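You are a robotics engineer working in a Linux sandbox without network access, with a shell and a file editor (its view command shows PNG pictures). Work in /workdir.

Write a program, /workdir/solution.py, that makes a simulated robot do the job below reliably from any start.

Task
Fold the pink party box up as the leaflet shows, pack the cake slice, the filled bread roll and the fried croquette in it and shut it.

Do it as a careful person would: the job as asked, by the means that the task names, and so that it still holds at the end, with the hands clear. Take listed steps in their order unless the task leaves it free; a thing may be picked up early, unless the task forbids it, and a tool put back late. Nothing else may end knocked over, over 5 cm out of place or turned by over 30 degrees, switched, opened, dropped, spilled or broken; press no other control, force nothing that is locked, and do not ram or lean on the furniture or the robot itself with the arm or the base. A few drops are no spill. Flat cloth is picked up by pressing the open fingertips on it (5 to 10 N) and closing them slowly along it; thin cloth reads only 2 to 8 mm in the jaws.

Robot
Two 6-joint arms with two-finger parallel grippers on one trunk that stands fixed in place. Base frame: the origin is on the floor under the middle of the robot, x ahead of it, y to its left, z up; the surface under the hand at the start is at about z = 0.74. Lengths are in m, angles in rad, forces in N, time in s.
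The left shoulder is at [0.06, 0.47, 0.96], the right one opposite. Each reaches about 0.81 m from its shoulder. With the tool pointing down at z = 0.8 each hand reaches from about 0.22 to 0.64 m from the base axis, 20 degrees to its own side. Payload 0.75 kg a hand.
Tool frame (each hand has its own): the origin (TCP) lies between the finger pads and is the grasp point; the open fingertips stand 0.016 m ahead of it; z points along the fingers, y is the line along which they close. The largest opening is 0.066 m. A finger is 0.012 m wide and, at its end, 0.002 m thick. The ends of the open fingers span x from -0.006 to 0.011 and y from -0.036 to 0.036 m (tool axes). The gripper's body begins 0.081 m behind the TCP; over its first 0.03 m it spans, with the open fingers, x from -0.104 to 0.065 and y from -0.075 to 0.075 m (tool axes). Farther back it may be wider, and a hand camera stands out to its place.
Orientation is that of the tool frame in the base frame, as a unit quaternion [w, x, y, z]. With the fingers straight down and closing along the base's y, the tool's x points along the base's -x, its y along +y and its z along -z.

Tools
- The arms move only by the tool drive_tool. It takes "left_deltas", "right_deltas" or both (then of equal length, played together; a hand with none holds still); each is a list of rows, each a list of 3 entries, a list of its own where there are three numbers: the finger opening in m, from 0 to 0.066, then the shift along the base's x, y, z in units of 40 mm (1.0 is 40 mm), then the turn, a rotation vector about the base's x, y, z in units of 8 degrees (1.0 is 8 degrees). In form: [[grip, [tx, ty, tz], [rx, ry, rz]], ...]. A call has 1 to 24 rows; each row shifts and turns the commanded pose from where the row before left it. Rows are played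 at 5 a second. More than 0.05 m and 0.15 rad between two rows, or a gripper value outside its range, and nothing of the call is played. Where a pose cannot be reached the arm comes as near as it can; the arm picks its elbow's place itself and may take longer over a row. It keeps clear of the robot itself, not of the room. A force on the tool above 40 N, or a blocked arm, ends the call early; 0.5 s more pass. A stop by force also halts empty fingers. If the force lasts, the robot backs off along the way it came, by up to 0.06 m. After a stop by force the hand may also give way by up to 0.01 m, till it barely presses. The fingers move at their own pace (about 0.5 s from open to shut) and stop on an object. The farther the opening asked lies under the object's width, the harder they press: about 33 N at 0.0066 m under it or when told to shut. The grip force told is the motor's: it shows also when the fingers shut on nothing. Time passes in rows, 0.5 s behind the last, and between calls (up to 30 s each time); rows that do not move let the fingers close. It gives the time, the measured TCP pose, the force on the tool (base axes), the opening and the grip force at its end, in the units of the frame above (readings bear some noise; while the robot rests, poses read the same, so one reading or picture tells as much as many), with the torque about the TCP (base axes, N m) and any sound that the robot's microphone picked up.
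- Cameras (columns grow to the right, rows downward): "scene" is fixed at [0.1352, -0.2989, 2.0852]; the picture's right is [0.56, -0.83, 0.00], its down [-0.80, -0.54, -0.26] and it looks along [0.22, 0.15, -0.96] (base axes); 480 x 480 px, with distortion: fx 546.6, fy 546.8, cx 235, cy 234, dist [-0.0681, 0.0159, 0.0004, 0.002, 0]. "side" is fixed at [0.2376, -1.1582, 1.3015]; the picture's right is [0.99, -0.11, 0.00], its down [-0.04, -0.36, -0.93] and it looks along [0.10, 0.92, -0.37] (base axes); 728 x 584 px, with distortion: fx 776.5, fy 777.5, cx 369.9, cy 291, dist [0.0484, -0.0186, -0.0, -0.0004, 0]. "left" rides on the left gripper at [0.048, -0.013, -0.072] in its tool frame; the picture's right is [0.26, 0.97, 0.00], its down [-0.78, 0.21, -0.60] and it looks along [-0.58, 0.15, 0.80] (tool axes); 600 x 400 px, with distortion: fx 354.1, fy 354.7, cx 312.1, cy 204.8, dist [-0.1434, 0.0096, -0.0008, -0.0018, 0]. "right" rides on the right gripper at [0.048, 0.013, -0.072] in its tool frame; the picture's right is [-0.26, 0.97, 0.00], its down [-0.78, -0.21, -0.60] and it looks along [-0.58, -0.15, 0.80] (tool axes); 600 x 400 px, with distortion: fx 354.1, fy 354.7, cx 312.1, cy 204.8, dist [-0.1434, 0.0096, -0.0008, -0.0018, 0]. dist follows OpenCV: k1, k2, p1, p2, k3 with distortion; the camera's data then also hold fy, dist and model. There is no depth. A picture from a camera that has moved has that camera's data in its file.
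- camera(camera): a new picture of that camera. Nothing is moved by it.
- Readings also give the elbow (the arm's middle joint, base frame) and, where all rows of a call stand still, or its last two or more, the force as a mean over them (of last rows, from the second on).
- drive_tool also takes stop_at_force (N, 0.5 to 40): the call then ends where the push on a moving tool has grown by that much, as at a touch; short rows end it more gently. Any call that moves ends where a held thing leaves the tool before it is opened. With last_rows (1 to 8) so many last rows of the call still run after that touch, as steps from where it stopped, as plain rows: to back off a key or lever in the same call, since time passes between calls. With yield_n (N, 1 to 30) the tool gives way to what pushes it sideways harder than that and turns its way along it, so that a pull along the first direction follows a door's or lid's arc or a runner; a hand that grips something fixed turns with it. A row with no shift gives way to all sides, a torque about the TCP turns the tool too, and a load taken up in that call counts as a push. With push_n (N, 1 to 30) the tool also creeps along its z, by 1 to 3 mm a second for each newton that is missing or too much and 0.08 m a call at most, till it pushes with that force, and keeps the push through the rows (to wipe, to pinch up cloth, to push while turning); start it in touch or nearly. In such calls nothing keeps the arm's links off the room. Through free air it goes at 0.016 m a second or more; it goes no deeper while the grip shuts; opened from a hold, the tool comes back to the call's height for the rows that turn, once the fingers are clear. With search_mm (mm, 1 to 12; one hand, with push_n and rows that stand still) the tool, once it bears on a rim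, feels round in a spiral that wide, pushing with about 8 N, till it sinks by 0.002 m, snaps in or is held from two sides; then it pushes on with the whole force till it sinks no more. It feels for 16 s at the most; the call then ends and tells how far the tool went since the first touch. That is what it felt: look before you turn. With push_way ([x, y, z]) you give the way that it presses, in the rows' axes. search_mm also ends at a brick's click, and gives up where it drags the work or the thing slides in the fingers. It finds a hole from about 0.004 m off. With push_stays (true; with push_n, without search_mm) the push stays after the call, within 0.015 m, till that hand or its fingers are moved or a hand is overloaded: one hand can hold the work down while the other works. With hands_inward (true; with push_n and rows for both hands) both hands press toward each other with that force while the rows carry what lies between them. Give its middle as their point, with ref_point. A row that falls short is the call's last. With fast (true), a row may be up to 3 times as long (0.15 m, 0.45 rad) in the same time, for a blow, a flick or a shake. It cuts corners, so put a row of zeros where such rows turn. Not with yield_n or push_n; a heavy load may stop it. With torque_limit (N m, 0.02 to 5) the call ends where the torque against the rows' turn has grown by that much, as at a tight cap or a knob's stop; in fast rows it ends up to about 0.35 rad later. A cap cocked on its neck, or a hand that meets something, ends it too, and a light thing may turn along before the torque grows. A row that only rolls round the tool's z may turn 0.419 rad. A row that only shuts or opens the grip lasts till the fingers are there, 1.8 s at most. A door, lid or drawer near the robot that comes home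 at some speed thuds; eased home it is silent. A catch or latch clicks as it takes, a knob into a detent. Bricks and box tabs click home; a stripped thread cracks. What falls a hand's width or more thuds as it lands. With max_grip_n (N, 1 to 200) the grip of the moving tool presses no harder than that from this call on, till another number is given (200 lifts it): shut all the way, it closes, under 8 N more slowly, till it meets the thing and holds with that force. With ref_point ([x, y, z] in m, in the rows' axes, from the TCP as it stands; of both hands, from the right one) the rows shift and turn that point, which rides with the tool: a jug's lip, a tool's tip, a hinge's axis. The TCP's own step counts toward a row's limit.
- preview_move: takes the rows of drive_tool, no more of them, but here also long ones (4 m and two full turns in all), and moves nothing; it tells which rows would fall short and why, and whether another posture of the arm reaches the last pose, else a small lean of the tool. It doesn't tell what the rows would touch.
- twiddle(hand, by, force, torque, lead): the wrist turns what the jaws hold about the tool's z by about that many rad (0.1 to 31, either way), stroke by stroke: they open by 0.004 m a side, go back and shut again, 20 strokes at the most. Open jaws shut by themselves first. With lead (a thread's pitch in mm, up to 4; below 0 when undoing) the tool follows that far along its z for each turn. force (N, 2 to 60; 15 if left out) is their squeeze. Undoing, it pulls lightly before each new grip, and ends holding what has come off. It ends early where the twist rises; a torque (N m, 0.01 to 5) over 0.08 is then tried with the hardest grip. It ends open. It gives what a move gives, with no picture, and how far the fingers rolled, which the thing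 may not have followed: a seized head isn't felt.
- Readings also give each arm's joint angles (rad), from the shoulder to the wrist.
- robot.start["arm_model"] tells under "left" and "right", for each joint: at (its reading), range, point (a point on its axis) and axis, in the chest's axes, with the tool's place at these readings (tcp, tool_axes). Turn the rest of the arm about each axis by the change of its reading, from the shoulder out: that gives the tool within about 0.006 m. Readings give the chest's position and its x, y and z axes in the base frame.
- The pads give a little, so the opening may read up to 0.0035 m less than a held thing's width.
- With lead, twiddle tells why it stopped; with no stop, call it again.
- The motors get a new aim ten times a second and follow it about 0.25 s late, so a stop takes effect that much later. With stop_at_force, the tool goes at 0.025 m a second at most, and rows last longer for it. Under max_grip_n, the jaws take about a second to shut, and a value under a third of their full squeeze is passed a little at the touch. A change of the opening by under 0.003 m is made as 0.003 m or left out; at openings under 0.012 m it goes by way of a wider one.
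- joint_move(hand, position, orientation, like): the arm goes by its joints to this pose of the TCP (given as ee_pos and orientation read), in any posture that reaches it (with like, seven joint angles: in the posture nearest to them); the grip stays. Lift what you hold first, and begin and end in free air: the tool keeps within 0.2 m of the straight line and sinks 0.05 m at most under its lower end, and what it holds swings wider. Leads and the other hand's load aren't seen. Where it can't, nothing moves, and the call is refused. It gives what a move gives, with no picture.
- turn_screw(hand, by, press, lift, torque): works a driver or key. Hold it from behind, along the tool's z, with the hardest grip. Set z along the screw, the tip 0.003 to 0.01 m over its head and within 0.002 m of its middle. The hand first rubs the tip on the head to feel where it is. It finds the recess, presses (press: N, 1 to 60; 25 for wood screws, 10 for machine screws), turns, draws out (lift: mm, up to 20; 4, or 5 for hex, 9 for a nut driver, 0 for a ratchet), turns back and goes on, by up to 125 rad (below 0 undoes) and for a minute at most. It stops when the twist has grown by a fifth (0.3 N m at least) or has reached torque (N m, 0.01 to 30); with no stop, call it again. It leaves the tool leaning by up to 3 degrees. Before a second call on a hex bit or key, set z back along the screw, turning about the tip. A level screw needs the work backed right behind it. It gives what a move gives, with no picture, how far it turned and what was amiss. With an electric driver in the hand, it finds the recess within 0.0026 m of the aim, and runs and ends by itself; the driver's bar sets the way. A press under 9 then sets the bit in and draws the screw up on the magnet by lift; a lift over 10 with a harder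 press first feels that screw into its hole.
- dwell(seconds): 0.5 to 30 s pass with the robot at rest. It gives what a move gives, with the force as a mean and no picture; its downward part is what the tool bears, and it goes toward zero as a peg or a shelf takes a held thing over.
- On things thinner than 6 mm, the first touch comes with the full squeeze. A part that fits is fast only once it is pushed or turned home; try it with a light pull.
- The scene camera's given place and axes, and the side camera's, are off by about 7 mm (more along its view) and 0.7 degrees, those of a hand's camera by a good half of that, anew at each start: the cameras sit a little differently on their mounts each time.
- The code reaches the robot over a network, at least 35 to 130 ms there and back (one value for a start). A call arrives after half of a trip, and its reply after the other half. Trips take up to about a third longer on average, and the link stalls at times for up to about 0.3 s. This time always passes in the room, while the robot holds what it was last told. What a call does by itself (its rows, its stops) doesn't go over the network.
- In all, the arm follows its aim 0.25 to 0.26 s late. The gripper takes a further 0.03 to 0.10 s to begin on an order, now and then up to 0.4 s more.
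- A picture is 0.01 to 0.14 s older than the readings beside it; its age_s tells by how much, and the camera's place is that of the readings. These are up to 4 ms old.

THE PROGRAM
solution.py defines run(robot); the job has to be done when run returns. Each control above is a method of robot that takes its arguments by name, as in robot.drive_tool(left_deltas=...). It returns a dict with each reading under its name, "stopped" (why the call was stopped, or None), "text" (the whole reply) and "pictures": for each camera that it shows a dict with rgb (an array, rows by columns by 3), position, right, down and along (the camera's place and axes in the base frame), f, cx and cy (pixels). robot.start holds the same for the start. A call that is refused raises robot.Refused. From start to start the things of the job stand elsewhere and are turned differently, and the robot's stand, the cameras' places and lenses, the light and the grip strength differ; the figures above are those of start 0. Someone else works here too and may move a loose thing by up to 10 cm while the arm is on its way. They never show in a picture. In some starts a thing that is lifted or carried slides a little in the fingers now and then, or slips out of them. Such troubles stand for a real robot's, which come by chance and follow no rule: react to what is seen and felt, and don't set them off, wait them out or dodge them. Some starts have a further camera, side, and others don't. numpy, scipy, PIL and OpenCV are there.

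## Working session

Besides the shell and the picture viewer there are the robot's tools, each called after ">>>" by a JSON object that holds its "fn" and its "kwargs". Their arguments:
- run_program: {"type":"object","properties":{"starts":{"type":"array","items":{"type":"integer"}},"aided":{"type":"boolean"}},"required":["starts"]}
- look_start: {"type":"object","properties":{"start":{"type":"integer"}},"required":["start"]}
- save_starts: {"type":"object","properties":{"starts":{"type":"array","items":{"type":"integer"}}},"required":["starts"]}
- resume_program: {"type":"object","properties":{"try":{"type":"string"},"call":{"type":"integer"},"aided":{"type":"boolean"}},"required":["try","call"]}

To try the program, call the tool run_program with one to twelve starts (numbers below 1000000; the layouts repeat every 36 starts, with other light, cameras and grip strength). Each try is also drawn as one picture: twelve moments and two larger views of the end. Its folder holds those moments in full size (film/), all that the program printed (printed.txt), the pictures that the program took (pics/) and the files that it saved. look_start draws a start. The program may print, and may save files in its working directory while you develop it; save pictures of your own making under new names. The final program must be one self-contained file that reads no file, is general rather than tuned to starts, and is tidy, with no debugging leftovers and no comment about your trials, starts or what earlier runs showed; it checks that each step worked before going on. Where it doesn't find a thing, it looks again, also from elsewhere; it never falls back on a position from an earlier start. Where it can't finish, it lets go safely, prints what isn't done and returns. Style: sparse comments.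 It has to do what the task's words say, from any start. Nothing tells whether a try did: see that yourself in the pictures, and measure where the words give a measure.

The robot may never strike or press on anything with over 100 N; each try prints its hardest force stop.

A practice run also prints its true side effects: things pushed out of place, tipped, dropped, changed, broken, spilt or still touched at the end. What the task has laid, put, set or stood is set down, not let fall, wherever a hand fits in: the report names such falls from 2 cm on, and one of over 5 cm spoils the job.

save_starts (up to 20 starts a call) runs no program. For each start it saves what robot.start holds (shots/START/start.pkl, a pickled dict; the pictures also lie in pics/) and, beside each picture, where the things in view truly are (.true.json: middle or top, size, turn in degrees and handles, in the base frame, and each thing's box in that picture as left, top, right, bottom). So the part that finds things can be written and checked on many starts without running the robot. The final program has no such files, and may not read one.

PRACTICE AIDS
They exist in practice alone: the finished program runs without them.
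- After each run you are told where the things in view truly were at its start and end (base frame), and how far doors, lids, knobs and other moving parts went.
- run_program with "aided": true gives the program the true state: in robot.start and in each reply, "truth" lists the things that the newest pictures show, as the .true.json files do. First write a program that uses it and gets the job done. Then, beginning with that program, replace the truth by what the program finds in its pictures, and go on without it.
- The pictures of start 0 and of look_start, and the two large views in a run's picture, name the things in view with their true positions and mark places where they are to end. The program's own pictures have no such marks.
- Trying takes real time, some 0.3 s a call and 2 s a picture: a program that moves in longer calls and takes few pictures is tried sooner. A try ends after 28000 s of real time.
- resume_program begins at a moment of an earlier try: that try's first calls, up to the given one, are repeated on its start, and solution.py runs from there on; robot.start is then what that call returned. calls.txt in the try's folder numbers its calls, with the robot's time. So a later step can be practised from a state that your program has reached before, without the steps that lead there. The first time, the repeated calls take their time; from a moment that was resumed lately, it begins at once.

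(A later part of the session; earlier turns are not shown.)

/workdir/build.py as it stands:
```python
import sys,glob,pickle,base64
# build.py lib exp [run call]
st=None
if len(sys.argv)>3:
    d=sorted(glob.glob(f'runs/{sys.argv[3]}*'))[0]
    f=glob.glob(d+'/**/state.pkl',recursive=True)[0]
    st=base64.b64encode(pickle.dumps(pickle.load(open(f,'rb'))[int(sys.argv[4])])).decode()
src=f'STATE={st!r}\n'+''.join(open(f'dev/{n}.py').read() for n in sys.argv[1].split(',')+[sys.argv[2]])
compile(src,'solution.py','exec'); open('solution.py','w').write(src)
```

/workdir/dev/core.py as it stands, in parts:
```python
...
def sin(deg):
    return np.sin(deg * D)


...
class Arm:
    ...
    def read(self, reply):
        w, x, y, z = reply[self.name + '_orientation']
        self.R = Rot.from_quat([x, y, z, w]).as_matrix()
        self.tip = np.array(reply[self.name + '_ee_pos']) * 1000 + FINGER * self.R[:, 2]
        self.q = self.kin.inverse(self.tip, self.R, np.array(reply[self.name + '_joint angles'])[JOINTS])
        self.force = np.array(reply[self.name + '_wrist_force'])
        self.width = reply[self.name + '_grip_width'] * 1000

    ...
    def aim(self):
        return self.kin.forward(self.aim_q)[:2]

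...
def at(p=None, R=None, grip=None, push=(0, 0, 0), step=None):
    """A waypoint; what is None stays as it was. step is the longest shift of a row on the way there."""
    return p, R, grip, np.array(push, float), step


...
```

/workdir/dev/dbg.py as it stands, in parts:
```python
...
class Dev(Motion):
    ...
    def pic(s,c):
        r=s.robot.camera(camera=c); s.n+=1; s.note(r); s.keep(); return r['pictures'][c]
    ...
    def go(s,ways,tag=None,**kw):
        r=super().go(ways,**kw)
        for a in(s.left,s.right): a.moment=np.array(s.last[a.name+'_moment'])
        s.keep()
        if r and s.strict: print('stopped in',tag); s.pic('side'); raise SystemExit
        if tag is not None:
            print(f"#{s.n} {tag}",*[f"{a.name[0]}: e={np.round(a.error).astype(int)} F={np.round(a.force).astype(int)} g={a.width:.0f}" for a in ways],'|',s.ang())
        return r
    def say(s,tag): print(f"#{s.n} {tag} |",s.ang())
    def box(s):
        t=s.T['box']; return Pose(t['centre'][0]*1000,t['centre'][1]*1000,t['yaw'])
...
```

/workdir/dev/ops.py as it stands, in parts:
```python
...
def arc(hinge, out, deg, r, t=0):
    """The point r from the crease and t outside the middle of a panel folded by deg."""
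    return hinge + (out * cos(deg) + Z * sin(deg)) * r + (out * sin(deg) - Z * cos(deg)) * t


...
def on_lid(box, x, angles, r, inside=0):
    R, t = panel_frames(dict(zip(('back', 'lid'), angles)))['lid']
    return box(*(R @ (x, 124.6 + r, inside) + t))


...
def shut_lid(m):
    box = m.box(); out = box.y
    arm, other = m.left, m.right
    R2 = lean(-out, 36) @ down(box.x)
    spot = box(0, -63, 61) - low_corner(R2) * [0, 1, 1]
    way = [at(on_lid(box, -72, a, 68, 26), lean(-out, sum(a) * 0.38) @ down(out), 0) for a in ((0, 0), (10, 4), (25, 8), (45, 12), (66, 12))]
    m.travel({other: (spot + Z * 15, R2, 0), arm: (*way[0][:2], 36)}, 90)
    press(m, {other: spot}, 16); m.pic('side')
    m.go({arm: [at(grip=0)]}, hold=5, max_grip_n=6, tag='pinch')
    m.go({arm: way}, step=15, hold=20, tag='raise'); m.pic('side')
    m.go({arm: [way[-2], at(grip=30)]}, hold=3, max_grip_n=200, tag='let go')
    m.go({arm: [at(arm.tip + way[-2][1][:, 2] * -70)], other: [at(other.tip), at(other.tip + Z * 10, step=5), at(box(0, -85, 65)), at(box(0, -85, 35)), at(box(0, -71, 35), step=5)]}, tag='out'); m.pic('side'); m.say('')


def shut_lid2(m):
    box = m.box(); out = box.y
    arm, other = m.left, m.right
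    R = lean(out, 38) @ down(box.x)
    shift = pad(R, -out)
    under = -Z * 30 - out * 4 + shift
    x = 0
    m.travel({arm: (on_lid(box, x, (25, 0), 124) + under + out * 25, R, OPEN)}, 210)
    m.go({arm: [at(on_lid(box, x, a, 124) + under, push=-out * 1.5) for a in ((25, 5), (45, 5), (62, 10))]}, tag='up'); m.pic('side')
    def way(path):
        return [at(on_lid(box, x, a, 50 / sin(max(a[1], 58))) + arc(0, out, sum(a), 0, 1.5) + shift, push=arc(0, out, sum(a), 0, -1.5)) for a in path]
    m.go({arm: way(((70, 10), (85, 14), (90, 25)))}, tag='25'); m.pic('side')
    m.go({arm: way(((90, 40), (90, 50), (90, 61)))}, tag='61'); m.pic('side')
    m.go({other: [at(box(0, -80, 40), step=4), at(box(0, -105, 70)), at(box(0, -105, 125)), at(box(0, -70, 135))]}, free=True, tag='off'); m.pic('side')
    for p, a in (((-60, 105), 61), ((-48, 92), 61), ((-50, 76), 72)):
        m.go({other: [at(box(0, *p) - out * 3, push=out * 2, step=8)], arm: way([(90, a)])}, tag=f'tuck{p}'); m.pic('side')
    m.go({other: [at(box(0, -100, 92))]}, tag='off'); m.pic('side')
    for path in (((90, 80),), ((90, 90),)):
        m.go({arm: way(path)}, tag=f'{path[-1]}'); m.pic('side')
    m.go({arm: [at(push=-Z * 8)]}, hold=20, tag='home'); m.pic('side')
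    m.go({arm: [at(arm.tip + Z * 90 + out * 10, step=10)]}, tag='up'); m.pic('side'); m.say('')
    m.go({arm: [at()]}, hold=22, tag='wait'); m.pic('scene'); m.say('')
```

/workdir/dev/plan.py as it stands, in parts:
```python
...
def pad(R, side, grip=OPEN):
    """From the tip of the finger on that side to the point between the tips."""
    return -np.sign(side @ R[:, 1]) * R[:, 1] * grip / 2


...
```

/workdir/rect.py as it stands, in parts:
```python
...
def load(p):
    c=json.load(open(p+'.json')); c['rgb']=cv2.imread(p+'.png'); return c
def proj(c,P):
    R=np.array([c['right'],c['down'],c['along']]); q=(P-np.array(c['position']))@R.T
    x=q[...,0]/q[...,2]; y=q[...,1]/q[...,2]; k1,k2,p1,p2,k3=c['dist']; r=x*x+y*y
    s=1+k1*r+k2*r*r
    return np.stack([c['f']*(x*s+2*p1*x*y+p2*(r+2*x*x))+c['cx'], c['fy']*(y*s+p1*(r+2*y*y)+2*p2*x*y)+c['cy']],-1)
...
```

```bash
cd /workdir && python3 - <<'E'
s=open('dev/ops.py').read()
s=s.replace(", other: [at(other.tip), at(other.tip + Z * 10, step=5), at(box(0, -85, 65)), at(box(0, -85, 35)), at(box(0, -71, 35), step=5)]}","}")
s=s.replace("m.go({arm: way(((90, 40), (90, 50), (90, 61)))}, tag='61')","m.go({arm: way(((90, 40), (90, 53)))}, tag='53')")
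s=s.replace("""    m.go({other: [at(box(0, -80, 40), step=4), at(box(0, -105, 70)), at(box(0, -105, 125)), at(box(0, -70, 135))]}, free=True, tag='off'); m.pic('side')
""","""    m.go({other: [at(other.tip), at(other.tip + Z * 5 - out * 2, step=3), at(box(0, -105, 80))]}, tag='off'); m.pic('side')
    m.go({arm: way(((90, 61),)), other: [at(box(0, -105, 125)), at(box(0, -70, 135))]}, tag='61'); m.pic('side')
""")
open('dev/ops.py','w').write(s)
E
python3 build.py core,model,dbg,plan,ops e8 054 219
```

```text
(no output)
```

>>> {"fn": "resume_program", "kwargs": {"try": "054_start0", "call": 219, "aided": true}}

```text
start 0: the program ran to its end; ended at 525 s after 43 calls; force stops 0; side effects: cajita lid is still touched; picture: runs/057_start0/film.png
truly, at the start (base frame, m): pink party box middle [0.442, 0.023, 0.741], turned 6.0 degrees; cake slice middle [0.299, -0.232, 0.754], turned -64.0 degrees; pink party box inside top [0.442, 0.025, 0.743], turned 6.0 degrees; filled bread roll middle [0.508, -0.228, 0.754], turned -114.0 degrees; fried croquette middle [0.609, -0.286, 0.75], turned 136.0 degrees; pink party box left side middle [0.332, 0.012, 0.741], turned to -0.0 degrees (shut 90.0, open 0.0); pink party box inner wall middle [0.459, -0.136, 0.741], turned to -0.0 degrees (shut 90.0, open 0.0); pink party box left front ear middle [0.342, -0.08, 0.741], turned to -0.0 degrees (shut 90.0, open 0.0); pink party box left back ear middle [0.322, 0.104, 0.741], turned to 0.0 degrees (shut 90.0, open 0.0); pink party box wall top middle [0.455, -0.104, 0.741], turned to -0.0 degrees (shut 90.0, open 0.0); pink party box front wall middle [0.452, -0.072, 0.741], turned to -0.0 degrees (shut 90.0, open 0.0); pink party box back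 wall middle [0.432, 0.119, 0.741], turned to -0.0 degrees (shut 90.0, open 0.0); pink party box left lid wing middle [0.324, 0.201, 0.741], turned to 0.0 degrees (shut 90.0, open 0.0); pink party box lid middle [0.422, 0.209, 0.741], turned to -0.0 degrees (shut 90.0, open 0.0); pink party box right side middle [0.552, 0.035, 0.741], turned to -0.0 degrees (shut 90.0, open 0.0); pink party box right front ear middle [0.562, -0.057, 0.741], turned to -0.0 degrees (shut 90.0, open 0.0)
truly, at the end (base frame, m): pink party box middle [0.384, -0.021, 0.742], turned 0.0 degrees; cake slice middle [0.299, -0.232, 0.754], turned -64.0 degrees; pink party box inside top [0.384, -0.02, 0.743], turned 0.0 degrees; filled bread roll middle [0.508, -0.228, 0.754], turned -114.0 degrees; fried croquette middle [0.609, -0.286, 0.75], turned 136.0 degrees; pink party box lid middle [0.384, 0.051, 0.848], turned to 54.0 degrees (shut 90.0, open 0.0); pink party box wall top middle [0.384, -0.085, 0.799], turned to 94.3 degrees (shut 90.0, open 0.0); pink party box lid flap middle [0.384, 0.003, 0.909], turned to 57.1 degrees (shut 90.0, open 0.0); pink party box front wall middle [0.384, -0.088, 0.771], turned to 89.5 degrees (shut 90.0, open 0.0); pink party box inner wall middle [0.384, -0.081, 0.77], turned to 85.0 degrees (shut 90.0, open 0.0); pink party box right lid wing middle [0.457, 0.031, 0.843], turned to 100.9 degrees (shut 90.0, open 0.0); pink party box left lid wing middle [0.308, 0.03, 0.842], turned to 91.6 degrees (shut 90.0, open 0.0); pink party box back wall middle [0.384, 0.06, 0.766], turned to 58.9 degrees (shut 90.0, open 0.0); pink party box right back ear middle [0.436, 0.043, 0.771], turned to 87.7 degrees (shut 90.0, open 0.0); pink party box right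 side middle [0.466, -0.021, 0.771], turned to 89.8 degrees (shut 90.0, open 0.0); pink party box left back ear middle [0.332, 0.043, 0.77], turned to 87.8 degrees (shut 90.0, open 0.0)
truly, parts that move: pink party box left side turns from 90 (shut) to 0 (open) degrees: -0 at the start, -0 to 90 on the way, 90 at the end; pink party box inner wall turns from 90 (shut) to 0 (open) degrees: -0 at the start, -0 to 85.2 on the way, 85 at the end; pink party box left front ear turns from 90 (shut) to 0 (open) degrees: -0 at the start, -0 to -0 on the way, -0 at the end; pink party box left back ear turns from 90 (shut) to 0 (open) degrees: 0 at the start, 0 to 90.1 on the way, 87.8 at the end; pink party box wall top turns from 90 (shut) to 0 (open) degrees: -0 at the start, -0 to 94.4 on the way, 94.3 at the end; pink party box front wall turns from 90 (shut) to 0 (open) degrees: -0 at the start, -0 to 90.3 on the way, 89.5 at the end; pink party box back wall turns from 90 (shut) to 0 (open) degrees: -0 at the start, -0.1 to 90.4 on the way, 58.9 at the end; pink party box left lid wing turns from 90 (shut) to 0 (open) degrees: 0 at the start, 0 to 101.3 on the way, 91.6 at the end
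#224 press r: e=[0 0 0] F=[-5  0 19] g=0 | fw=90 iw=85 lbe=86 llw=101 ls=90 lf=70 rbe=84 rs=90 wt=94 box=384,7,0
#226 pinch l: e=[-1  0 -2] F=[ 2 -1  1] g=11 | llw=91 box=384,7,0
#228 raise l: e=[-2  1 -2] F=[-6 11  0] g=2 | bw=70 lbe=88 rlw=101 box=385,7,0 t1
#230 let go l: e=[ 1  3 -3] F=[ 5 -9 -2] g=30 | bw=26 lbe=86 box=385,6,0
#231 out l: e=[ 0  0 -2] F=[-4  8  0] g=30 |  box=385,6,0
#232  |  box=385,6,0
#235 up l: e=[-4 -3  0] F=[ 0  1 -5] g=66 | bw=65 lbe=88 lid=6 box=386,5,-1
#237 25 l: e=[-1  1  1] F=[-5  7  2] g=66 | bw=90 lbe=90 lid=20 rbe=90 box=386,5,-1
#239 53 l: e=[ 1 -1  1] F=[-4  6  4] g=66 | lid=46 box=386,5,-1
#241 off r: e=[ 4 -2  1] F=[ 4  4 -3] g=0 |  box=386,2,-1
#243 61 l: e=[ 0 -4  3] F=[-4  5  4] g=66 r: e=[-1  1  0] F=[-5 -5  0] g=0 | lid=52 box=386,1,-1
#245 tuck(-60, 105) r: e=[-1  2  1] F=[-5 -5  4] g=0 l: e=[-1 -4  2] F=[-4  4  2] g=66 | lid=56 lf=87 box=385,5,-1
#247 tuck(-48, 92) r: e=[1 1 2] F=[-6 -6  3] g=0 l: e=[-1 -4  2] F=[-3  4  3] g=66 | lf=113 box=385,5,-1
#249 tuck(-50, 76) r: e=[2 0 0] F=[1 1 2] g=0 l: e=[ 0 -4  5] F=[-3  4  6] g=66 | lid=62 lf=115 box=385,4,-1
#251 off r: e=[ 6 -1 -1] F=[ 5  5 -3] g=0 | lf=71 box=385,4,-1
#253 (90, 80) l: e=[ 0 -4  4] F=[-4  4  5] g=66 | lid=70 box=385,4,-1
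#255 (90, 90) l: e=[ 0 -4  5] F=[-3  3  6] g=66 | lid=78 lf=69 box=385,3,-1
#257 home l: e=[ 0 -2  0] F=[ 4 -2  8] g=66 | bw=87 lid=87 lf=41 box=385,2,-1
#259 up l: e=[1 1 1] F=[-1  0 -5] g=66 | bw=59 lbe=88 lid=54 lf=57 rbe=88 box=384,-21,0
#260  |  box=384,-21,0
#261 wait l: e=[2 1 4] F=[ 1  0 -4] g=66 |  box=384,-21,0
#262  |  box=384,-21,0
```

```bash
cd /workdir && cat > dev/e8.py <<'E'
def job(m):
    m.pic('side'); box=m.box(); out=box.y
    arm, other = m.left, m.right
    R=arm.aim()[1]; shift=pad(R,-out)
    def way(path):
        return [at(on_lid(box, 0, a, 50 / sin(max(a[1], 58))) + arc(0, out, sum(a), 0, -2) + shift, push=arc(0, out, sum(a), 0, -4)) for a in path]
    for p, a in (((-49, 82), 66), ((-51, 71), 76)):
        m.go({other: [at(box(0, *p) - out * 3, push=out * 2, step=8)], arm: way([(90, a)])}, tag=f'tuck{p}'); m.pic('side')
    m.go({other: [at(box(0, -100, 92))]}, tag='off'); m.pic('side')
    for path in (((90, 83),), ((90, 90),)):
        m.go({arm: way(path)}, tag=f'{path[-1]}'); m.pic('side')
    m.go({other: [at(box(0, -40, 92)), at(box(0, -40, 62),step=6),at(push=-Z*10)]}, hold=15, tag='home'); m.pic('side')
    m.go({arm: [at(arm.tip + Z * 120 + out * 10, step=10)],other:[at(other.tip),at(other.tip+Z*100,step=10)]}, tag='up'); m.pic('side'); m.say('')
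    m.go({arm: [at()]}, hold=22, tag='wait'); m.pic('scene'); m.say('')
    m.go({arm: [at()]}, hold=100, tag='wait'); m.pic('side'); m.say('')
E
python3 build.py core,model,dbg,plan,ops e8 057 248
```

```text
(no output)
```

>>> {"fn": "resume_program", "kwargs": {"try": "057_start0", "call": 248, "aided": true}}

```text
start 0: the program ran to its end; ended at 552 s after 23 calls; force stops 0; side effects: none; picture: runs/058_start0/film.png
truly, at the start (base frame, m): pink party box middle [0.442, 0.023, 0.741], turned 6.0 degrees; cake slice middle [0.299, -0.232, 0.754], turned -64.0 degrees; pink party box inside top [0.442, 0.025, 0.743], turned 6.0 degrees; filled bread roll middle [0.508, -0.228, 0.754], turned -114.0 degrees; fried croquette middle [0.609, -0.286, 0.75], turned 136.0 degrees; pink party box left side middle [0.332, 0.012, 0.741], turned to -0.0 degrees (shut 90.0, open 0.0); pink party box inner wall middle [0.459, -0.136, 0.741], turned to -0.0 degrees (shut 90.0, open 0.0); pink party box left front ear middle [0.342, -0.08, 0.741], turned to -0.0 degrees (shut 90.0, open 0.0); pink party box left back ear middle [0.322, 0.104, 0.741], turned to 0.0 degrees (shut 90.0, open 0.0); pink party box wall top middle [0.455, -0.104, 0.741], turned to -0.0 degrees (shut 90.0, open 0.0); pink party box front wall middle [0.452, -0.072, 0.741], turned to -0.0 degrees (shut 90.0, open 0.0); pink party box back wall middle [0.432, 0.119, 0.741], turned to -0.0 degrees (shut 90.0, open 0.0); pink party box left lid wing middle [0.324, 0.201, 0.741], turned to 0.0 degrees (shut 90.0, open 0.0); pink party box lid middle [0.422, 0.209, 0.741], turned to -0.0 degrees (shut 90.0, open 0.0); pink party box right side middle [0.552, 0.035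, 0.741], turned to -0.0 degrees (shut 90.0, open 0.0); pink party box right front ear middle [0.562, -0.057, 0.741], turned to -0.0 degrees (shut 90.0, open 0.0)
truly, at the end (base frame, m): pink party box middle [0.386, 0.004, 0.742], turned -1.0 degrees; cake slice middle [0.299, -0.232, 0.754], turned -64.0 degrees; filled bread roll middle [0.508, -0.228, 0.754], turned -114.0 degrees; fried croquette middle [0.609, -0.286, 0.75], turned 136.0 degrees; pink party box wall top middle [0.385, -0.059, 0.799], turned to 94.3 degrees (shut 90.0, open 0.0); pink party box lid middle [0.386, 0.011, 0.796], turned to 94.9 degrees (shut 90.0, open 0.0); pink party box inner wall middle [0.385, -0.055, 0.77], turned to 85.0 degrees (shut 90.0, open 0.0); pink party box front wall middle [0.385, -0.062, 0.771], turned to 89.5 degrees (shut 90.0, open 0.0); pink party box lid flap middle [0.385, -0.051, 0.769], turned to 84.9 degrees (shut 90.0, open 0.0); pink party box back wall middle [0.387, 0.072, 0.771], turned to 88.0 degrees (shut 90.0, open 0.0); pink party box right back ear middle [0.439, 0.067, 0.771], turned to 89.5 degrees (shut 90.0, open 0.0); pink party box left lid wing middle [0.31, 0.01, 0.775], turned to 91.6 degrees (shut 90.0, open 0.0); pink party box right lid wing middle [0.459, 0.008, 0.775], turned to 100.4 degrees (shut 90.0, open 0.0); pink party box left side middle [0.304, 0.005, 0.771], turned to 90.0 degrees (shut 90.0, open 0.0); pink party box right side middle [0.467, 0.003, 0.771], turned to 89.8 degrees (shut 90.0, open 0.0); party box leaflet middle [0.798, 0.068, 0.873], turned -82.0 degrees
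truly, parts that move: pink party box left side turns from 90 (shut) to 0 (open) degrees: -0 at the start, -0 to 90 on the way, 90 at the end; pink party box inner wall turns from 90 (shut) to 0 (open) degrees: -0 at the start, -0 to 85.2 on the way, 85 at the end; pink party box left front ear turns from 90 (shut) to 0 (open) degrees: -0 at the start, -0 to -0 on the way, -0 at the end; pink party box left back ear turns from 90 (shut) to 0 (open) degrees: 0 at the start, 0 to 90.1 on the way, 89.5 at the end; pink party box wall top turns from 90 (shut) to 0 (open) degrees: -0 at the start, -0 to 94.4 on the way, 94.3 at the end; pink party box front wall turns from 90 (shut) to 0 (open) degrees: -0 at the start, -0 to 90.3 on the way, 89.5 at the end; pink party box back wall turns from 90 (shut) to 0 (open) degrees: -0 at the start, -0.1 to 90.4 on the way, 88 at the end; pink party box left lid wing turns from 90 (shut) to 0 (open) degrees: 0 at the start, 0 to 101.3 on the way, 91.6 at the end
#250 tuck(-49, 82) r: e=[1 1 0] F=[1 0 3] g=0 l: e=[ 0 -2  3] F=[-4  5  6] g=66 | bw=90 fw=90 iw=85 lbe=90 llw=92 lid=61 lf=116 rbe=90 rlw=101 rs=90 wt=94 box=385,4,-1
#252 tuck(-51, 71) r: e=[ 3 -1  0] F=[ 1 -1  2] g=0 l: e=[ 1 -2  4] F=[-1  1  7] g=66 | lid=69 lf=113 box=386,3,-1
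#254 off r: e=[ 5 -2 -2] F=[ 6  5 -3] g=0 | lid=72 lf=100 box=386,4,-1
#256 (90, 83) l: e=[ 1 -1  1] F=[-1  0  4] g=66 | bw=87 lid=82 lf=94 box=386,4,-1
#258 (90, 90) l: e=[ 0 -1  0] F=[-1 -1  4] g=66 | lid=90 lf=89 box=386,4,-1
#260 home r: e=[-3  1 -4] F=[-1 -1 12] g=0 | ls=90 lid=95 lf=85 box=386,4,-1
#262 up l: e=[1 2 2] F=[-1  0 -5] g=66 r: e=[-1  1  1] F=[ 0 -1 -5] g=0 |  box=386,4,-1
#263  |  box=386,4,-1
#264 wait l: e=[2 2 4] F=[ 0  0 -3] g=66 |  box=386,4,-1
#265  |  box=386,4,-1
#270 wait l: e=[5 2 8] F=[ 1 -2 -2] g=66 |  box=386,4,-1
#271  |  box=386,4,-1
```

```bash
cd /workdir && cat mont.py; ls runs/058_start0/pics/*.png; python3 mont.py 058 4 380 '*side.png:300,250,620,520'
```

```text
import sys,glob,cv2,numpy as np,os
# usage: mont.py run cols scale name[:x0,y0,x1,y1] ...
run=sorted(glob.glob('runs/*'))[-1] if sys.argv[1]=='last' else glob.glob(f'runs/{sys.argv[1]}_*')[0]
if os.path.exists("v/a.png"): os.remove("v/a.png")
cols=int(sys.argv[2]); W=int(sys.argv[3]); ims=[]
for a in sys.argv[4:]:
    n,_,c=a.partition(':')
    for f in sorted(glob.glob(f'{run}/pics/{n}.png') or glob.glob(f'{run}/{n}.png')):
        im=cv2.imread(f)
        if c: x0,y0,x1,y1=map(int,c.split(',')); im=im[y0:y1,x0:x1]
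        im=cv2.resize(im,(W,int(W*im.shape[0]/im.shape[1])),interpolation=cv2.INTER_CUBIC if W>im.shape[1] else cv2.INTER_AREA)
        cv2.putText(im,os.path.basename(f)[:-4],(4,16),0,0.55,(0,255,255),2); ims.append(im)
rows=[]
for i in range(0,len(ims),cols):
    r=ims[i:i+cols]; H=max(x.shape[0] for x in r)
    r=[np.pad(x,((0,H-x.shape[0]),(0,0),(0,0))) for x in r]+[np.zeros((H,W,3),np.uint8)]*(cols-len(r))
    rows.append(np.hstack(r))
cv2.imwrite('v/a.png',np.vstack(rows))
runs/058_start0/pics/302_side.png
runs/058_start0/pics/303_side.png
runs/058_start0/pics/305_side.png
runs/058_start0/pics/307_side.png
runs/058_start0/pics/309_side.png
runs/058_start0/pics/311_side.png
runs/058_start0/pics/313_side.png
runs/058_start0/pics/315_side.png
runs/058_start0/pics/318_side.png
runs/058_start0/pics/320_scene.png
runs/058_start0/pics/326_side.pngTraceback (most recent call last):
  File "/workdir/mont.py", line 18, in <module>
    cv2.imwrite('v/a.png',np.vstack(rows))
                          ~~~~~~~~~^^^^^^
    return _nx.concatenate(arrs, 0, dtype=dtype, casting=casting)
           ~~~~~~~~~~~~~~~^^^^^^^^^^^^^^^^^^^^^^^^^^^^^^^^^^^^^^^
ValueError: need at least one array to concatenate
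```

View /workdir/v/a.png

```text
The path /workdir/v/a.png does not exist. Please provide a valid path.
```

```bash
cd /workdir && python3 mont.py 058 4 380 '*side:300,250,620,520' '*scene:130,150,330,330'
```

```text
(no output)
```

View /workdir/v/a.png

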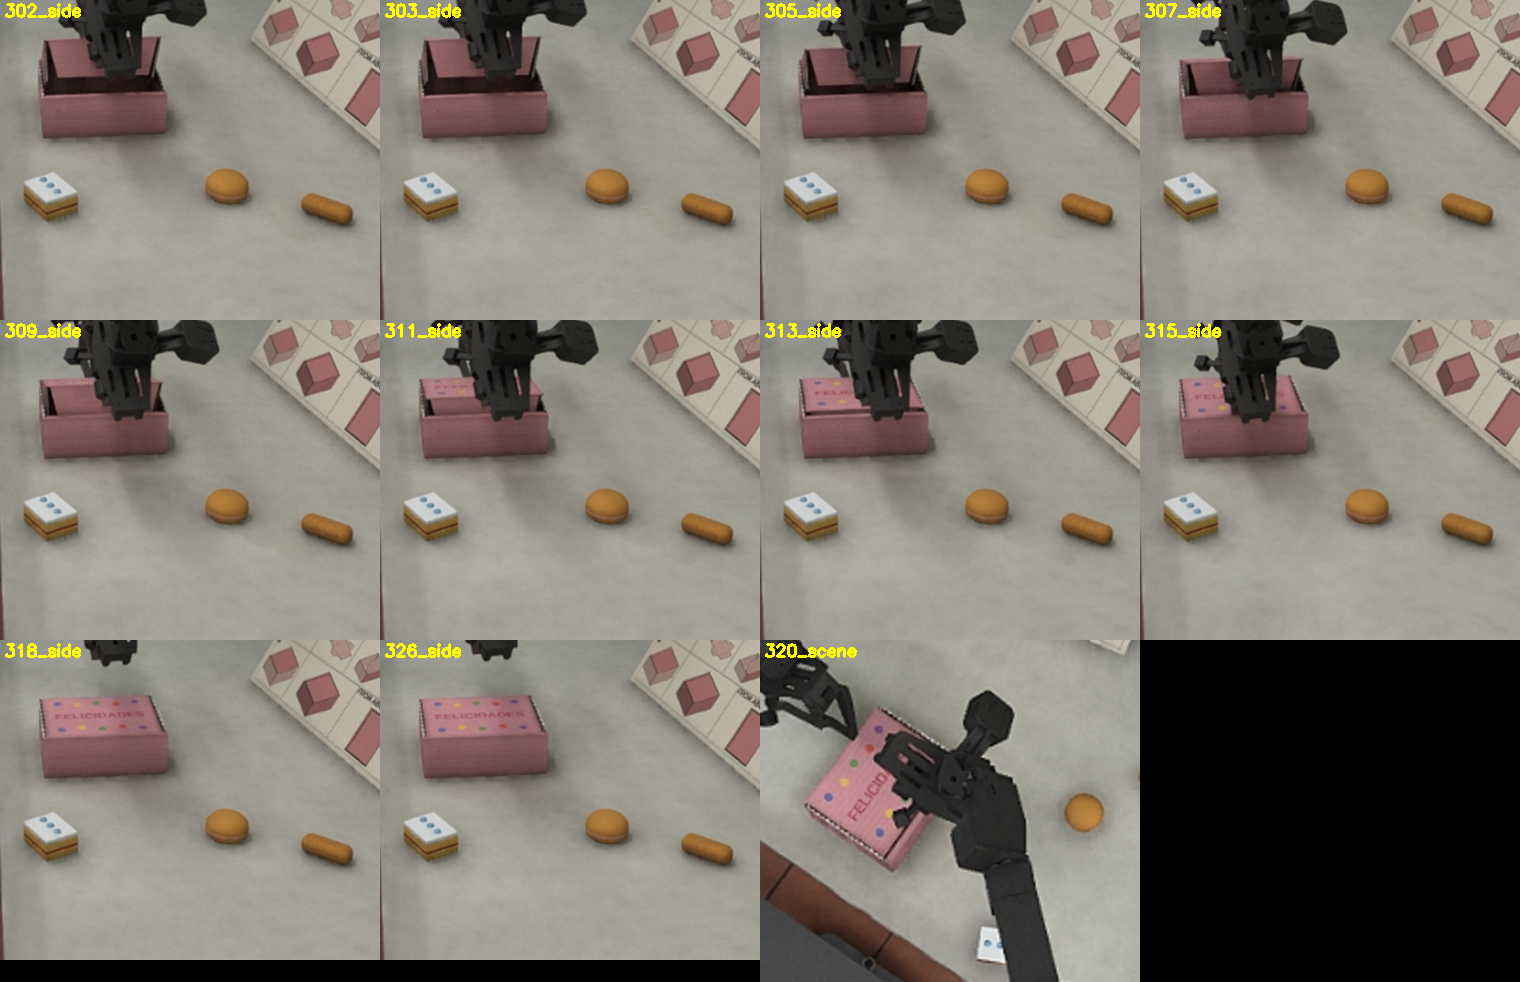

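```bash
cd /workdir && cat rect.py r1.py; python3 - <<'E'
import json,glob,pickle,numpy as np
for s in range(36):
    T={}
    for f in glob.glob(f'shots/{s}/pics/*.true.json'):
        d=json.load(open(f))
        for t in (d if isinstance(d,list) else d['things']): T[t['name']]=t
    if s==0: print([ (k,v) for k,v in T.items() if 'leaf' in k], [k for k in T if 'pink' not in k])
    st=pickle.load(open(f'shots/{s}/start.pkl','rb'))
    f=lambda n:'%4.0f,%4.0f,%4.0f'%(T[n]['centre'][0]*1000,T[n]['centre'][1]*1000,T[n]['yaw']) if n in T else '      -       '
    print('%2d'%s,*[f(n) for n in('pink party box','party box leaflet','cake slice','filled bread roll','fried croquette')],sep=' | ',end=' ')
    print([k for k in T if 'pink' not in k and k not in('party box leaflet','cake slice','filled bread roll','fried croquette')], T['pink party box']['foot_top_z'][0])
E
```

```text
import json,sys,numpy as np,cv2
def load(p):
    c=json.load(open(p+'.json')); c['rgb']=cv2.imread(p+'.png'); return c
def proj(c,P):
    R=np.array([c['right'],c['down'],c['along']]); q=(P-np.array(c['position']))@R.T
    x=q[...,0]/q[...,2]; y=q[...,1]/q[...,2]; k1,k2,p1,p2,k3=c['dist']; r=x*x+y*y
    s=1+k1*r+k2*r*r
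    return np.stack([c['f']*(x*s+2*p1*x*y+p2*(r+2*x*x))+c['cx'], c['fy']*(y*s+p1*(r+2*y*y)+2*p2*x*y)+c['cy']],-1)
def unproj(c,uv,z):
    K=np.array([[c['f'],0,c['cx']],[0,c['fy'],c['cy']],[0,0,1]])
    n=cv2.undistortPoints(np.array(uv,float).reshape(-1,1,2),K,np.array(c['dist'],float)).reshape(-1,2)
    d=np.c_[n,np.ones(len(n))]@np.array([c['right'],c['down'],c['along']]); p=np.array(c['position'])
    return p+d*((z-p[2])/d[:,2])[:,None]
from rect import *
import sys
def rectify(c,cen,yaw,s=3,z=0.743):
    ys,xs=np.meshgrid(np.arange(-210*s,320*s)/s,np.arange(-160*s,160*s)/s)
    a=np.radians(yaw); P=np.stack([cen[0]+(xs*np.cos(a)-ys*np.sin(a))/1000,cen[1]+(xs*np.sin(a)+ys*np.cos(a))/1000,xs*0+z],-1)
    uv=proj(c,P).astype(np.float32)
    return cv2.remap(c['rgb'],uv[...,0],uv[...,1],cv2.INTER_CUBIC)
if __name__=='__main__':
    ims=[rectify(load('runs/005_start0/pics/'+n),(0.442,0.023),6.2,1.5) for n in ['015_left','017_left','020_left','025_right','027_right','000_left']]
    for im in ims:
        for x in(-139.7,-81.5,81.5,139.7): cv2.line(im,(0,int((x+160)*1.5)),(900,int((x+160)*1.5)),(0,255,0),1)
        for y in(-188.5,-66.6,66.7,124.6,247.1): cv2.line(im,(int((y+210)*1.5),0),(int((y+210)*1.5),900),(0,255,0),1)
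    cv2.imwrite('v/a.png',np.vstack([np.hstack(ims[i:i+2]) for i in(0,2,4)]))
[] ['cake slice', 'filled bread roll', 'fried croquette']
 0 |  442,  23,   6 |       -        |  299,-232, -64 |  508,-228,-114 |  609,-286, 136 [] 0.74
 1 |  387, 149,  -9 |       -        |  549, -69,-142 |  313,-157,  87 |  393,-122, -25 [] 0.74
 2 |  382, 255,  25 |       -        |  501, -18, -83 |  510,-121,  73 |  299,  43, 148 [] 0.74
 3 |  360, 214, 160 |       -        |  309,-135,-137 |  353,-237, -61 |  440,-207, 161 [] 0.74
 4 |  396, 163, -23 |       -        |  328,-167,  88 |  528, -35, 142 |  497,-146,-138 [] 0.74
 5 |  333, 250,   1 |  660, 380,-103 |  332,-127, -56 |  354, -29,-167 |  482,  16,  83 [] 0.74
 6 |  425, 331,  -1 |       -        |  605, -90, -89 |  520,  44,   4 |  521, -44, 136 [] 0.74
 7 |  395,  75, -41 |       -        |  608, -82, 167 |  376,-224, 155 |  498,-189, -14 [] 0.74
 8 |  377, 191, -33 |       -        |  581,-144, 110 |  367,-286,-119 |  469,-195, -98 [] 0.74
 9 |  465, 232,  18 |       -        |  613,-191,  37 |  304,-179,-117 |  613, -79, 140 [] 0.74
10 |  509, 270, -27 |       -        |  323,-122, -94 |  503,-162,  -5 |  549, -72,  54 [] 0.74
11 |  364,  63,  30 |       -        |  473,-237, -56 |  383,-184, -20 |  287,-167,  98 [] 0.74
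12 |  329, 137, -19 |       -        |  303,-178, 148 |  547, -56, -67 |  478,-228,  40 [] 0.74
13 |  298,   2,  -8 |       -        |  498, -76,  99 |  272,-262,  39 |  346,-310,  86 [] 0.74
14 |  466,   1, -12 |       -        |  413,-314, -78 |  321,-221,  68 |  571,-281,  63 [] 0.74
15 |  326,  35,  21 |       -        |  519,-127,-100 |  466,-207,  17 |  306,-233, -80 [] 0.74
16 |  331, 101, -21 |       -        |  385,-242,   9 |  496, -93,  84 |  525,-169, -23 [] 0.74
17 |  440,  62, -28 |       -        |  513,-279, -64 |  299,-198,-165 |  492,-164, 139 [] 0.74
18 |  422,  68, -13 |       -        |  298,-186,-160 |  481,-311,  73 |  600,-202,  50 [] 0.74
19 |  448, 253,  -1 |       -        |  439,-148, 102 |  281,  33,  47 |  367, -63,-156 [] 0.74
20 |  416, 217, -21 |       -        |  309, -79,  63 |  413,-154,  59 |  427, -46,  52 [] 0.74
21 |  472, 189, -17 |       -        |  353,-209,-139 |  432, -88, -10 |  516,-133, -50 [] 0.74
22 |  405, 223, -14 |       -        |  309,  11, -25 |  416, -60, 164 |  538,   4,  51 [] 0.74
23 |  364,  12, -17 |       -        |  566, -82,  -5 |  422,-280, 118 |  276,-225,  85 [] 0.74
24 |  474,  79, -16 |       -        |  419,-181, -52 |  566,-198,  11 |  304,-164,-139 [] 0.74
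25 |  433, 354,   8 |       -        |  477, -20,   1 |  484,-132, -93 |  607,-107,-111 [] 0.74
26 |  308, 177,  16 |       -        |  483,-268, 105 |  394,-119,-125 |  503, -88, -21 [] 0.74
27 |  480, 304,-168 |       -        |  511, -99, 135 |  516,-189,-157 |  597,-166,  48 [] 0.74
28 |  444, 129,  26 |       -        |  441,-206, -91 |  598,-184, 137 |  448,-141,   1 [] 0.74
29 |  484, 316, 176 |       -        |  382, -93, 158 |  474,-166,  37 |  571,-125,  72 [] 0.74
30 |  445,  61,  13 |       -        |  466,-290,  17 |  340,-273,-171 |  434,-205, 166 [] 0.74
31 |  432,  37,  21 |       -        |  371,-201,  13 |  539,-250, 131 |  398,-309,-136 [] 0.74
32 |  493, 139,  -1 |       -        |  417,-167, -52 |  523,-259, 104 |  368,-266,-138 [] 0.74
33 |  505, 196, -19 |       -        |  299, -15,-105 |  477, -49, 168 |  581,-170, -37 [] 0.74
34 |  304, 119,  -9 |  618, 112, -94 |  326,-173,-179 |  438,-114, 145 |  291,-304,  66 [] 0.74
35 |  440,  63,  15 |       -        |  307,-374,-177 |  394,-287,  -2 |  474,-214, -74 [] 0.74
```

```bash
cd /workdir && cat > top.py <<'E'
from rect import *
import sys
def top(c,s=0.3):
    xs,ys=np.meshgrid(np.arange(1050,0,-1/s),np.arange(800,-600,-1/s),indexing='ij')
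    uv=proj(c,np.stack([xs/1000,ys/1000,xs*0+0.74],-1)).astype(np.float32)
    im=cv2.remap(c['rgb'],uv[...,0],uv[...,1],cv2.INTER_LINEAR)
    for x in(200,400,600,800): cv2.line(im,(0,int((1050-x)*s)),(2000,int((1050-x)*s)),(255,255,0),1)
    for y in(-400,0,400): cv2.line(im,(int((800-y)*s),0),(int((800-y)*s),2000),(255,255,0),1)
    return im
if __name__=='__main__':
    ims=[]
    for k in map(int,sys.argv[1:]):
        im=top(load(f'shots/{k}/pics/000_scene')); cv2.putText(im,str(k),(4,20),0,0.7,(0,255,255),2); ims.append(im)
    cv2.imwrite('v/a.png',np.vstack([np.hstack(ims[i:i+4]) for i in range(0,len(ims),4)]))
E
python3 top.py 0 1 3 5 9 10 13 15 25 26 27 34
```

```text
(no output)
```

View /workdir/v/a.png

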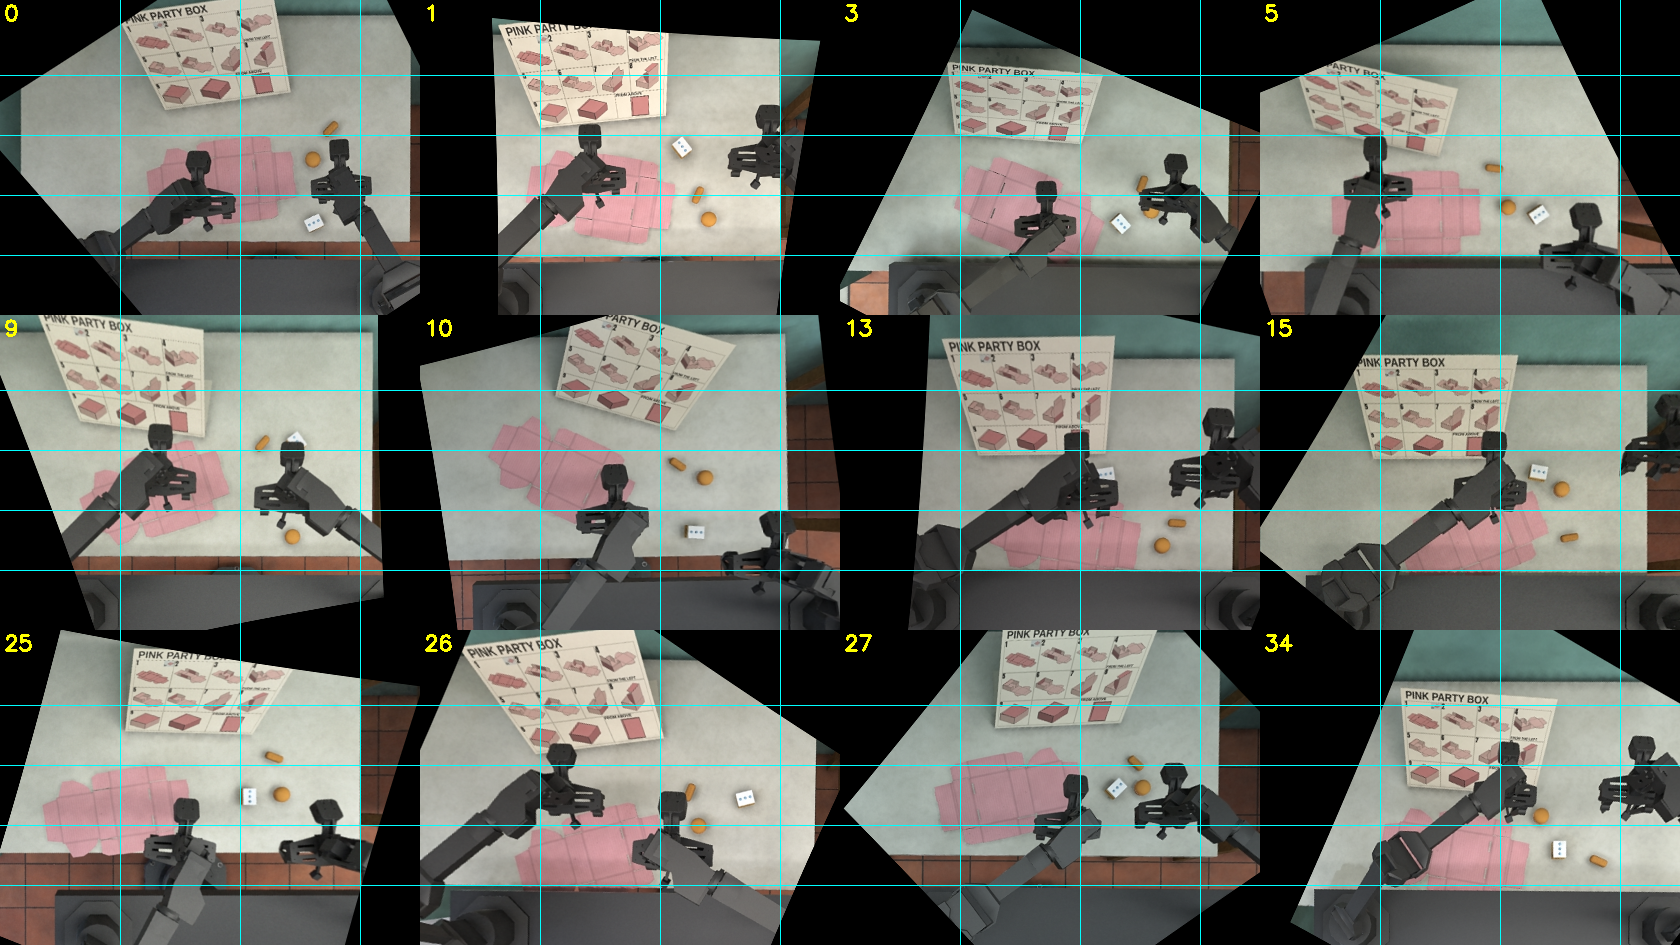

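```bash
cd /workdir && cat > pk.py <<'E'
import cv2,numpy as np,sys
def pink(bgr):
    b,g,r=(cv2.GaussianBlur(bgr.astype(np.float32),(0,0),0.7)+4).transpose(2,0,1)
    return (r+b-2*g)/((r+b+2*g)/4)
ims=[]
for f in sys.argv[1:]:
    im=cv2.imread(f+'.png'); p=pink(im)
    v=cv2.applyColorMap(np.clip((p+0.3)*255,0,255).astype(np.uint8),cv2.COLORMAP_TURBO)
    s=270/im.shape[0]
    ims.append(np.hstack([cv2.resize(cv2.resize(x,None,fx=s,fy=s,interpolation=cv2.INTER_AREA),(405,270)) for x in(im,v)]))
cv2.imwrite('v/a.png',np.vstack([np.hstack(ims[i:i+2]) for i in range(0,len(ims),2)]))
E
ls runs/04[0-9]*/pics/*{left,right}.png | awk -F/ '{print $2}' | uniq -c; python3 pk.py shots/{0,1,25,27}/pics/000_left shots/{25,1}/pics/000_scene $(ls runs/04[5-8]*/pics/*right.png | tail -2 | sed s/.png//)
```

```text
      3 042_start0
      2 043_start0
      2 044_start0ls: cannot access 'runs/04[5-8]*/pics/*right.png': No such file or directory
```

View /workdir/v/a.png

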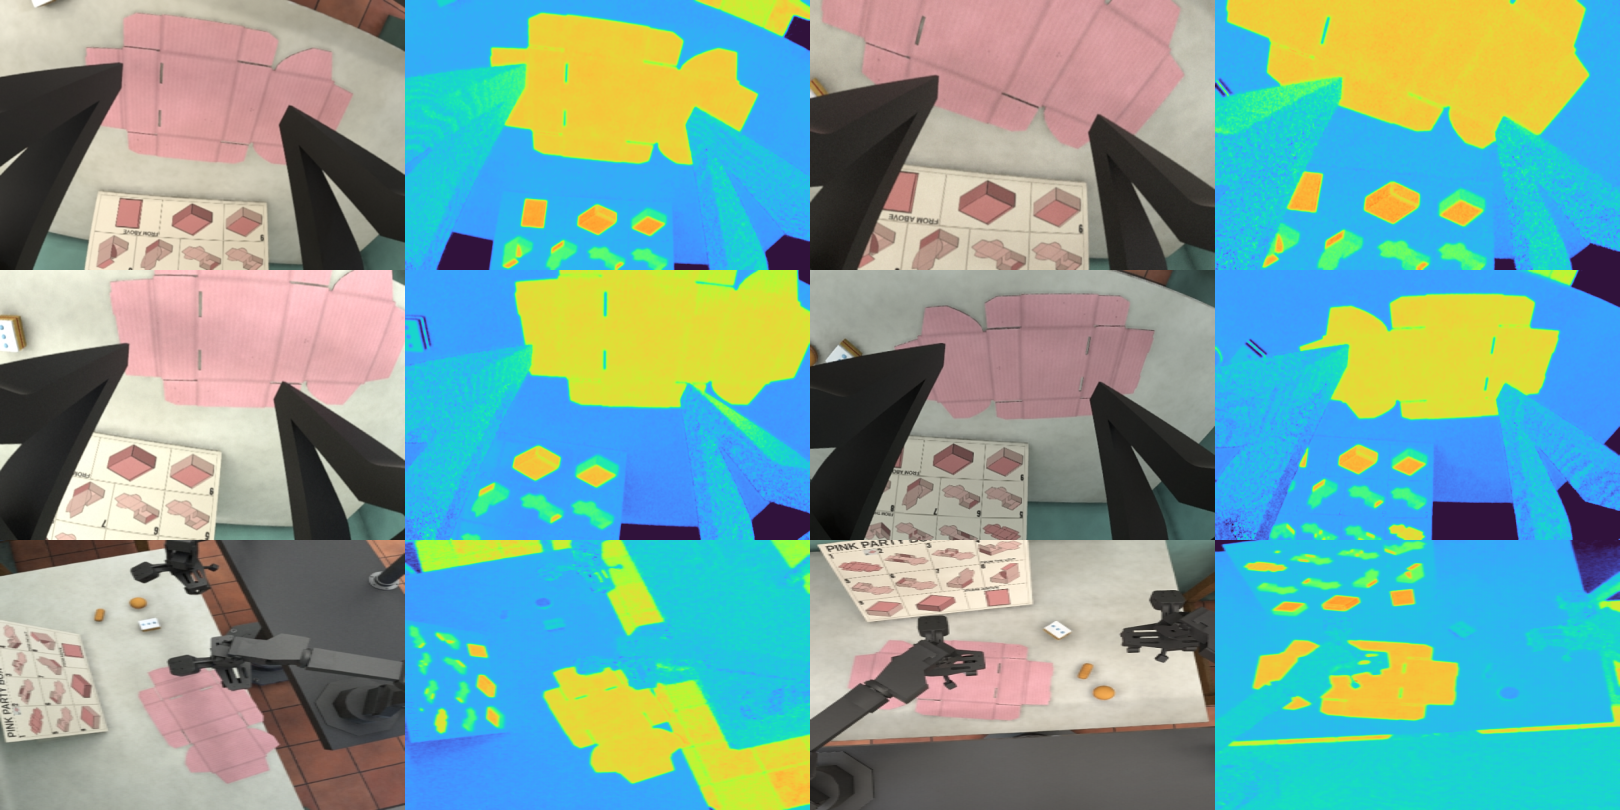

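```bash
cd /workdir && cat > fg.py <<'E'
from rect import *
import pickle
from scipy.spatial.transform import Rotation as Rot
ims=[]
for side in('left','right'):
  for k in (0,1,25):
    st=pickle.load(open(f'shots/{k}/start.pkl','rb')); c=load(f'shots/{k}/pics/000_{side}')
    w,x,y,z=st[side+'_orientation']; R=Rot.from_quat([x,y,z,w]).as_matrix(); p=np.array(st[side+'_ee_pos'])
    print(side,k,np.round(R.T@(np.array(c['position'])-p)*1000,1),np.round(R.T@c['along'],3),st[side+'_grip_width'],c['f'],c['cx'],c['cy'])
    im=cv2.resize(c['rgb'],None,fx=3,fy=3,interpolation=cv2.INTER_CUBIC); im=(255*(im/255)**0.6).astype(np.uint8)
    for s in(-1,1):
        P=np.array([(-6-0.34*30,s*36,-14),(-6,s*33,16),(6,s*33,16),(6+0.34*30,s*36,-14)])/1000
        uv=proj(c,P@R.T+p)*3+1
        cv2.polylines(im,[uv.astype(np.int32)],False,(0,255,0),1)
    ims.append(np.hstack([im[210:690,330:700],im[210:690,1130:1500]]) if side=='left' else np.hstack([im[210:690,330:700],im[210:690,1130:1500]]))
cv2.imwrite('v/a.png',cv2.resize(np.vstack([np.hstack([ims[i],ims[i+3]]) for i in range(3)]),None,fx=0.8,fy=0.8,interpolation=cv2.INTER_AREA))
print({k:v for k,v in st['pictures']['left'].items() if k!='rgb'})
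E
python3 fg.py
```

```text
left 0 [ 47.9 -13.6 -72.5] [-0.575  0.152  0.804] 0.0661 354.1 312.1 204.8
left 1 [ 49.2 -13.4 -72. ] [-0.577  0.154  0.802] 0.0661 354.1 312.1 204.8
left 25 [ 49.4 -12.7 -71.9] [-0.577  0.151  0.802] 0.0659 354.1 312.1 204.8
right 0 [ 48.2  12.5 -72.8] [-0.576 -0.155  0.803] 0.0661 354.1 312.1 204.8
right 1 [ 49.   12.2 -72.5] [-0.577 -0.151  0.803] 0.0661 354.1 312.1 204.8
right 25 [ 48.7  12.8 -72.5] [-0.577 -0.154  0.802] 0.0659 354.1 312.1 204.8
{'position': array([0.3141, 0.2821, 1.0994]), 'right': array([-0.2534,  0.9673,  0.013 ]), 'down': array([0.7865, 0.1982, 0.5849]), 'along': array([ 0.5632,  0.1584, -0.8111]), 'f': 354.1, 'cx': 312.1, 'cy': 204.8, 'fy': 354.7, 'dist': array([-0.1434,  0.0096, -0.0008, -0.0018,  0.    ]), 'model': 'radial', 'age_s': 0.037}
```

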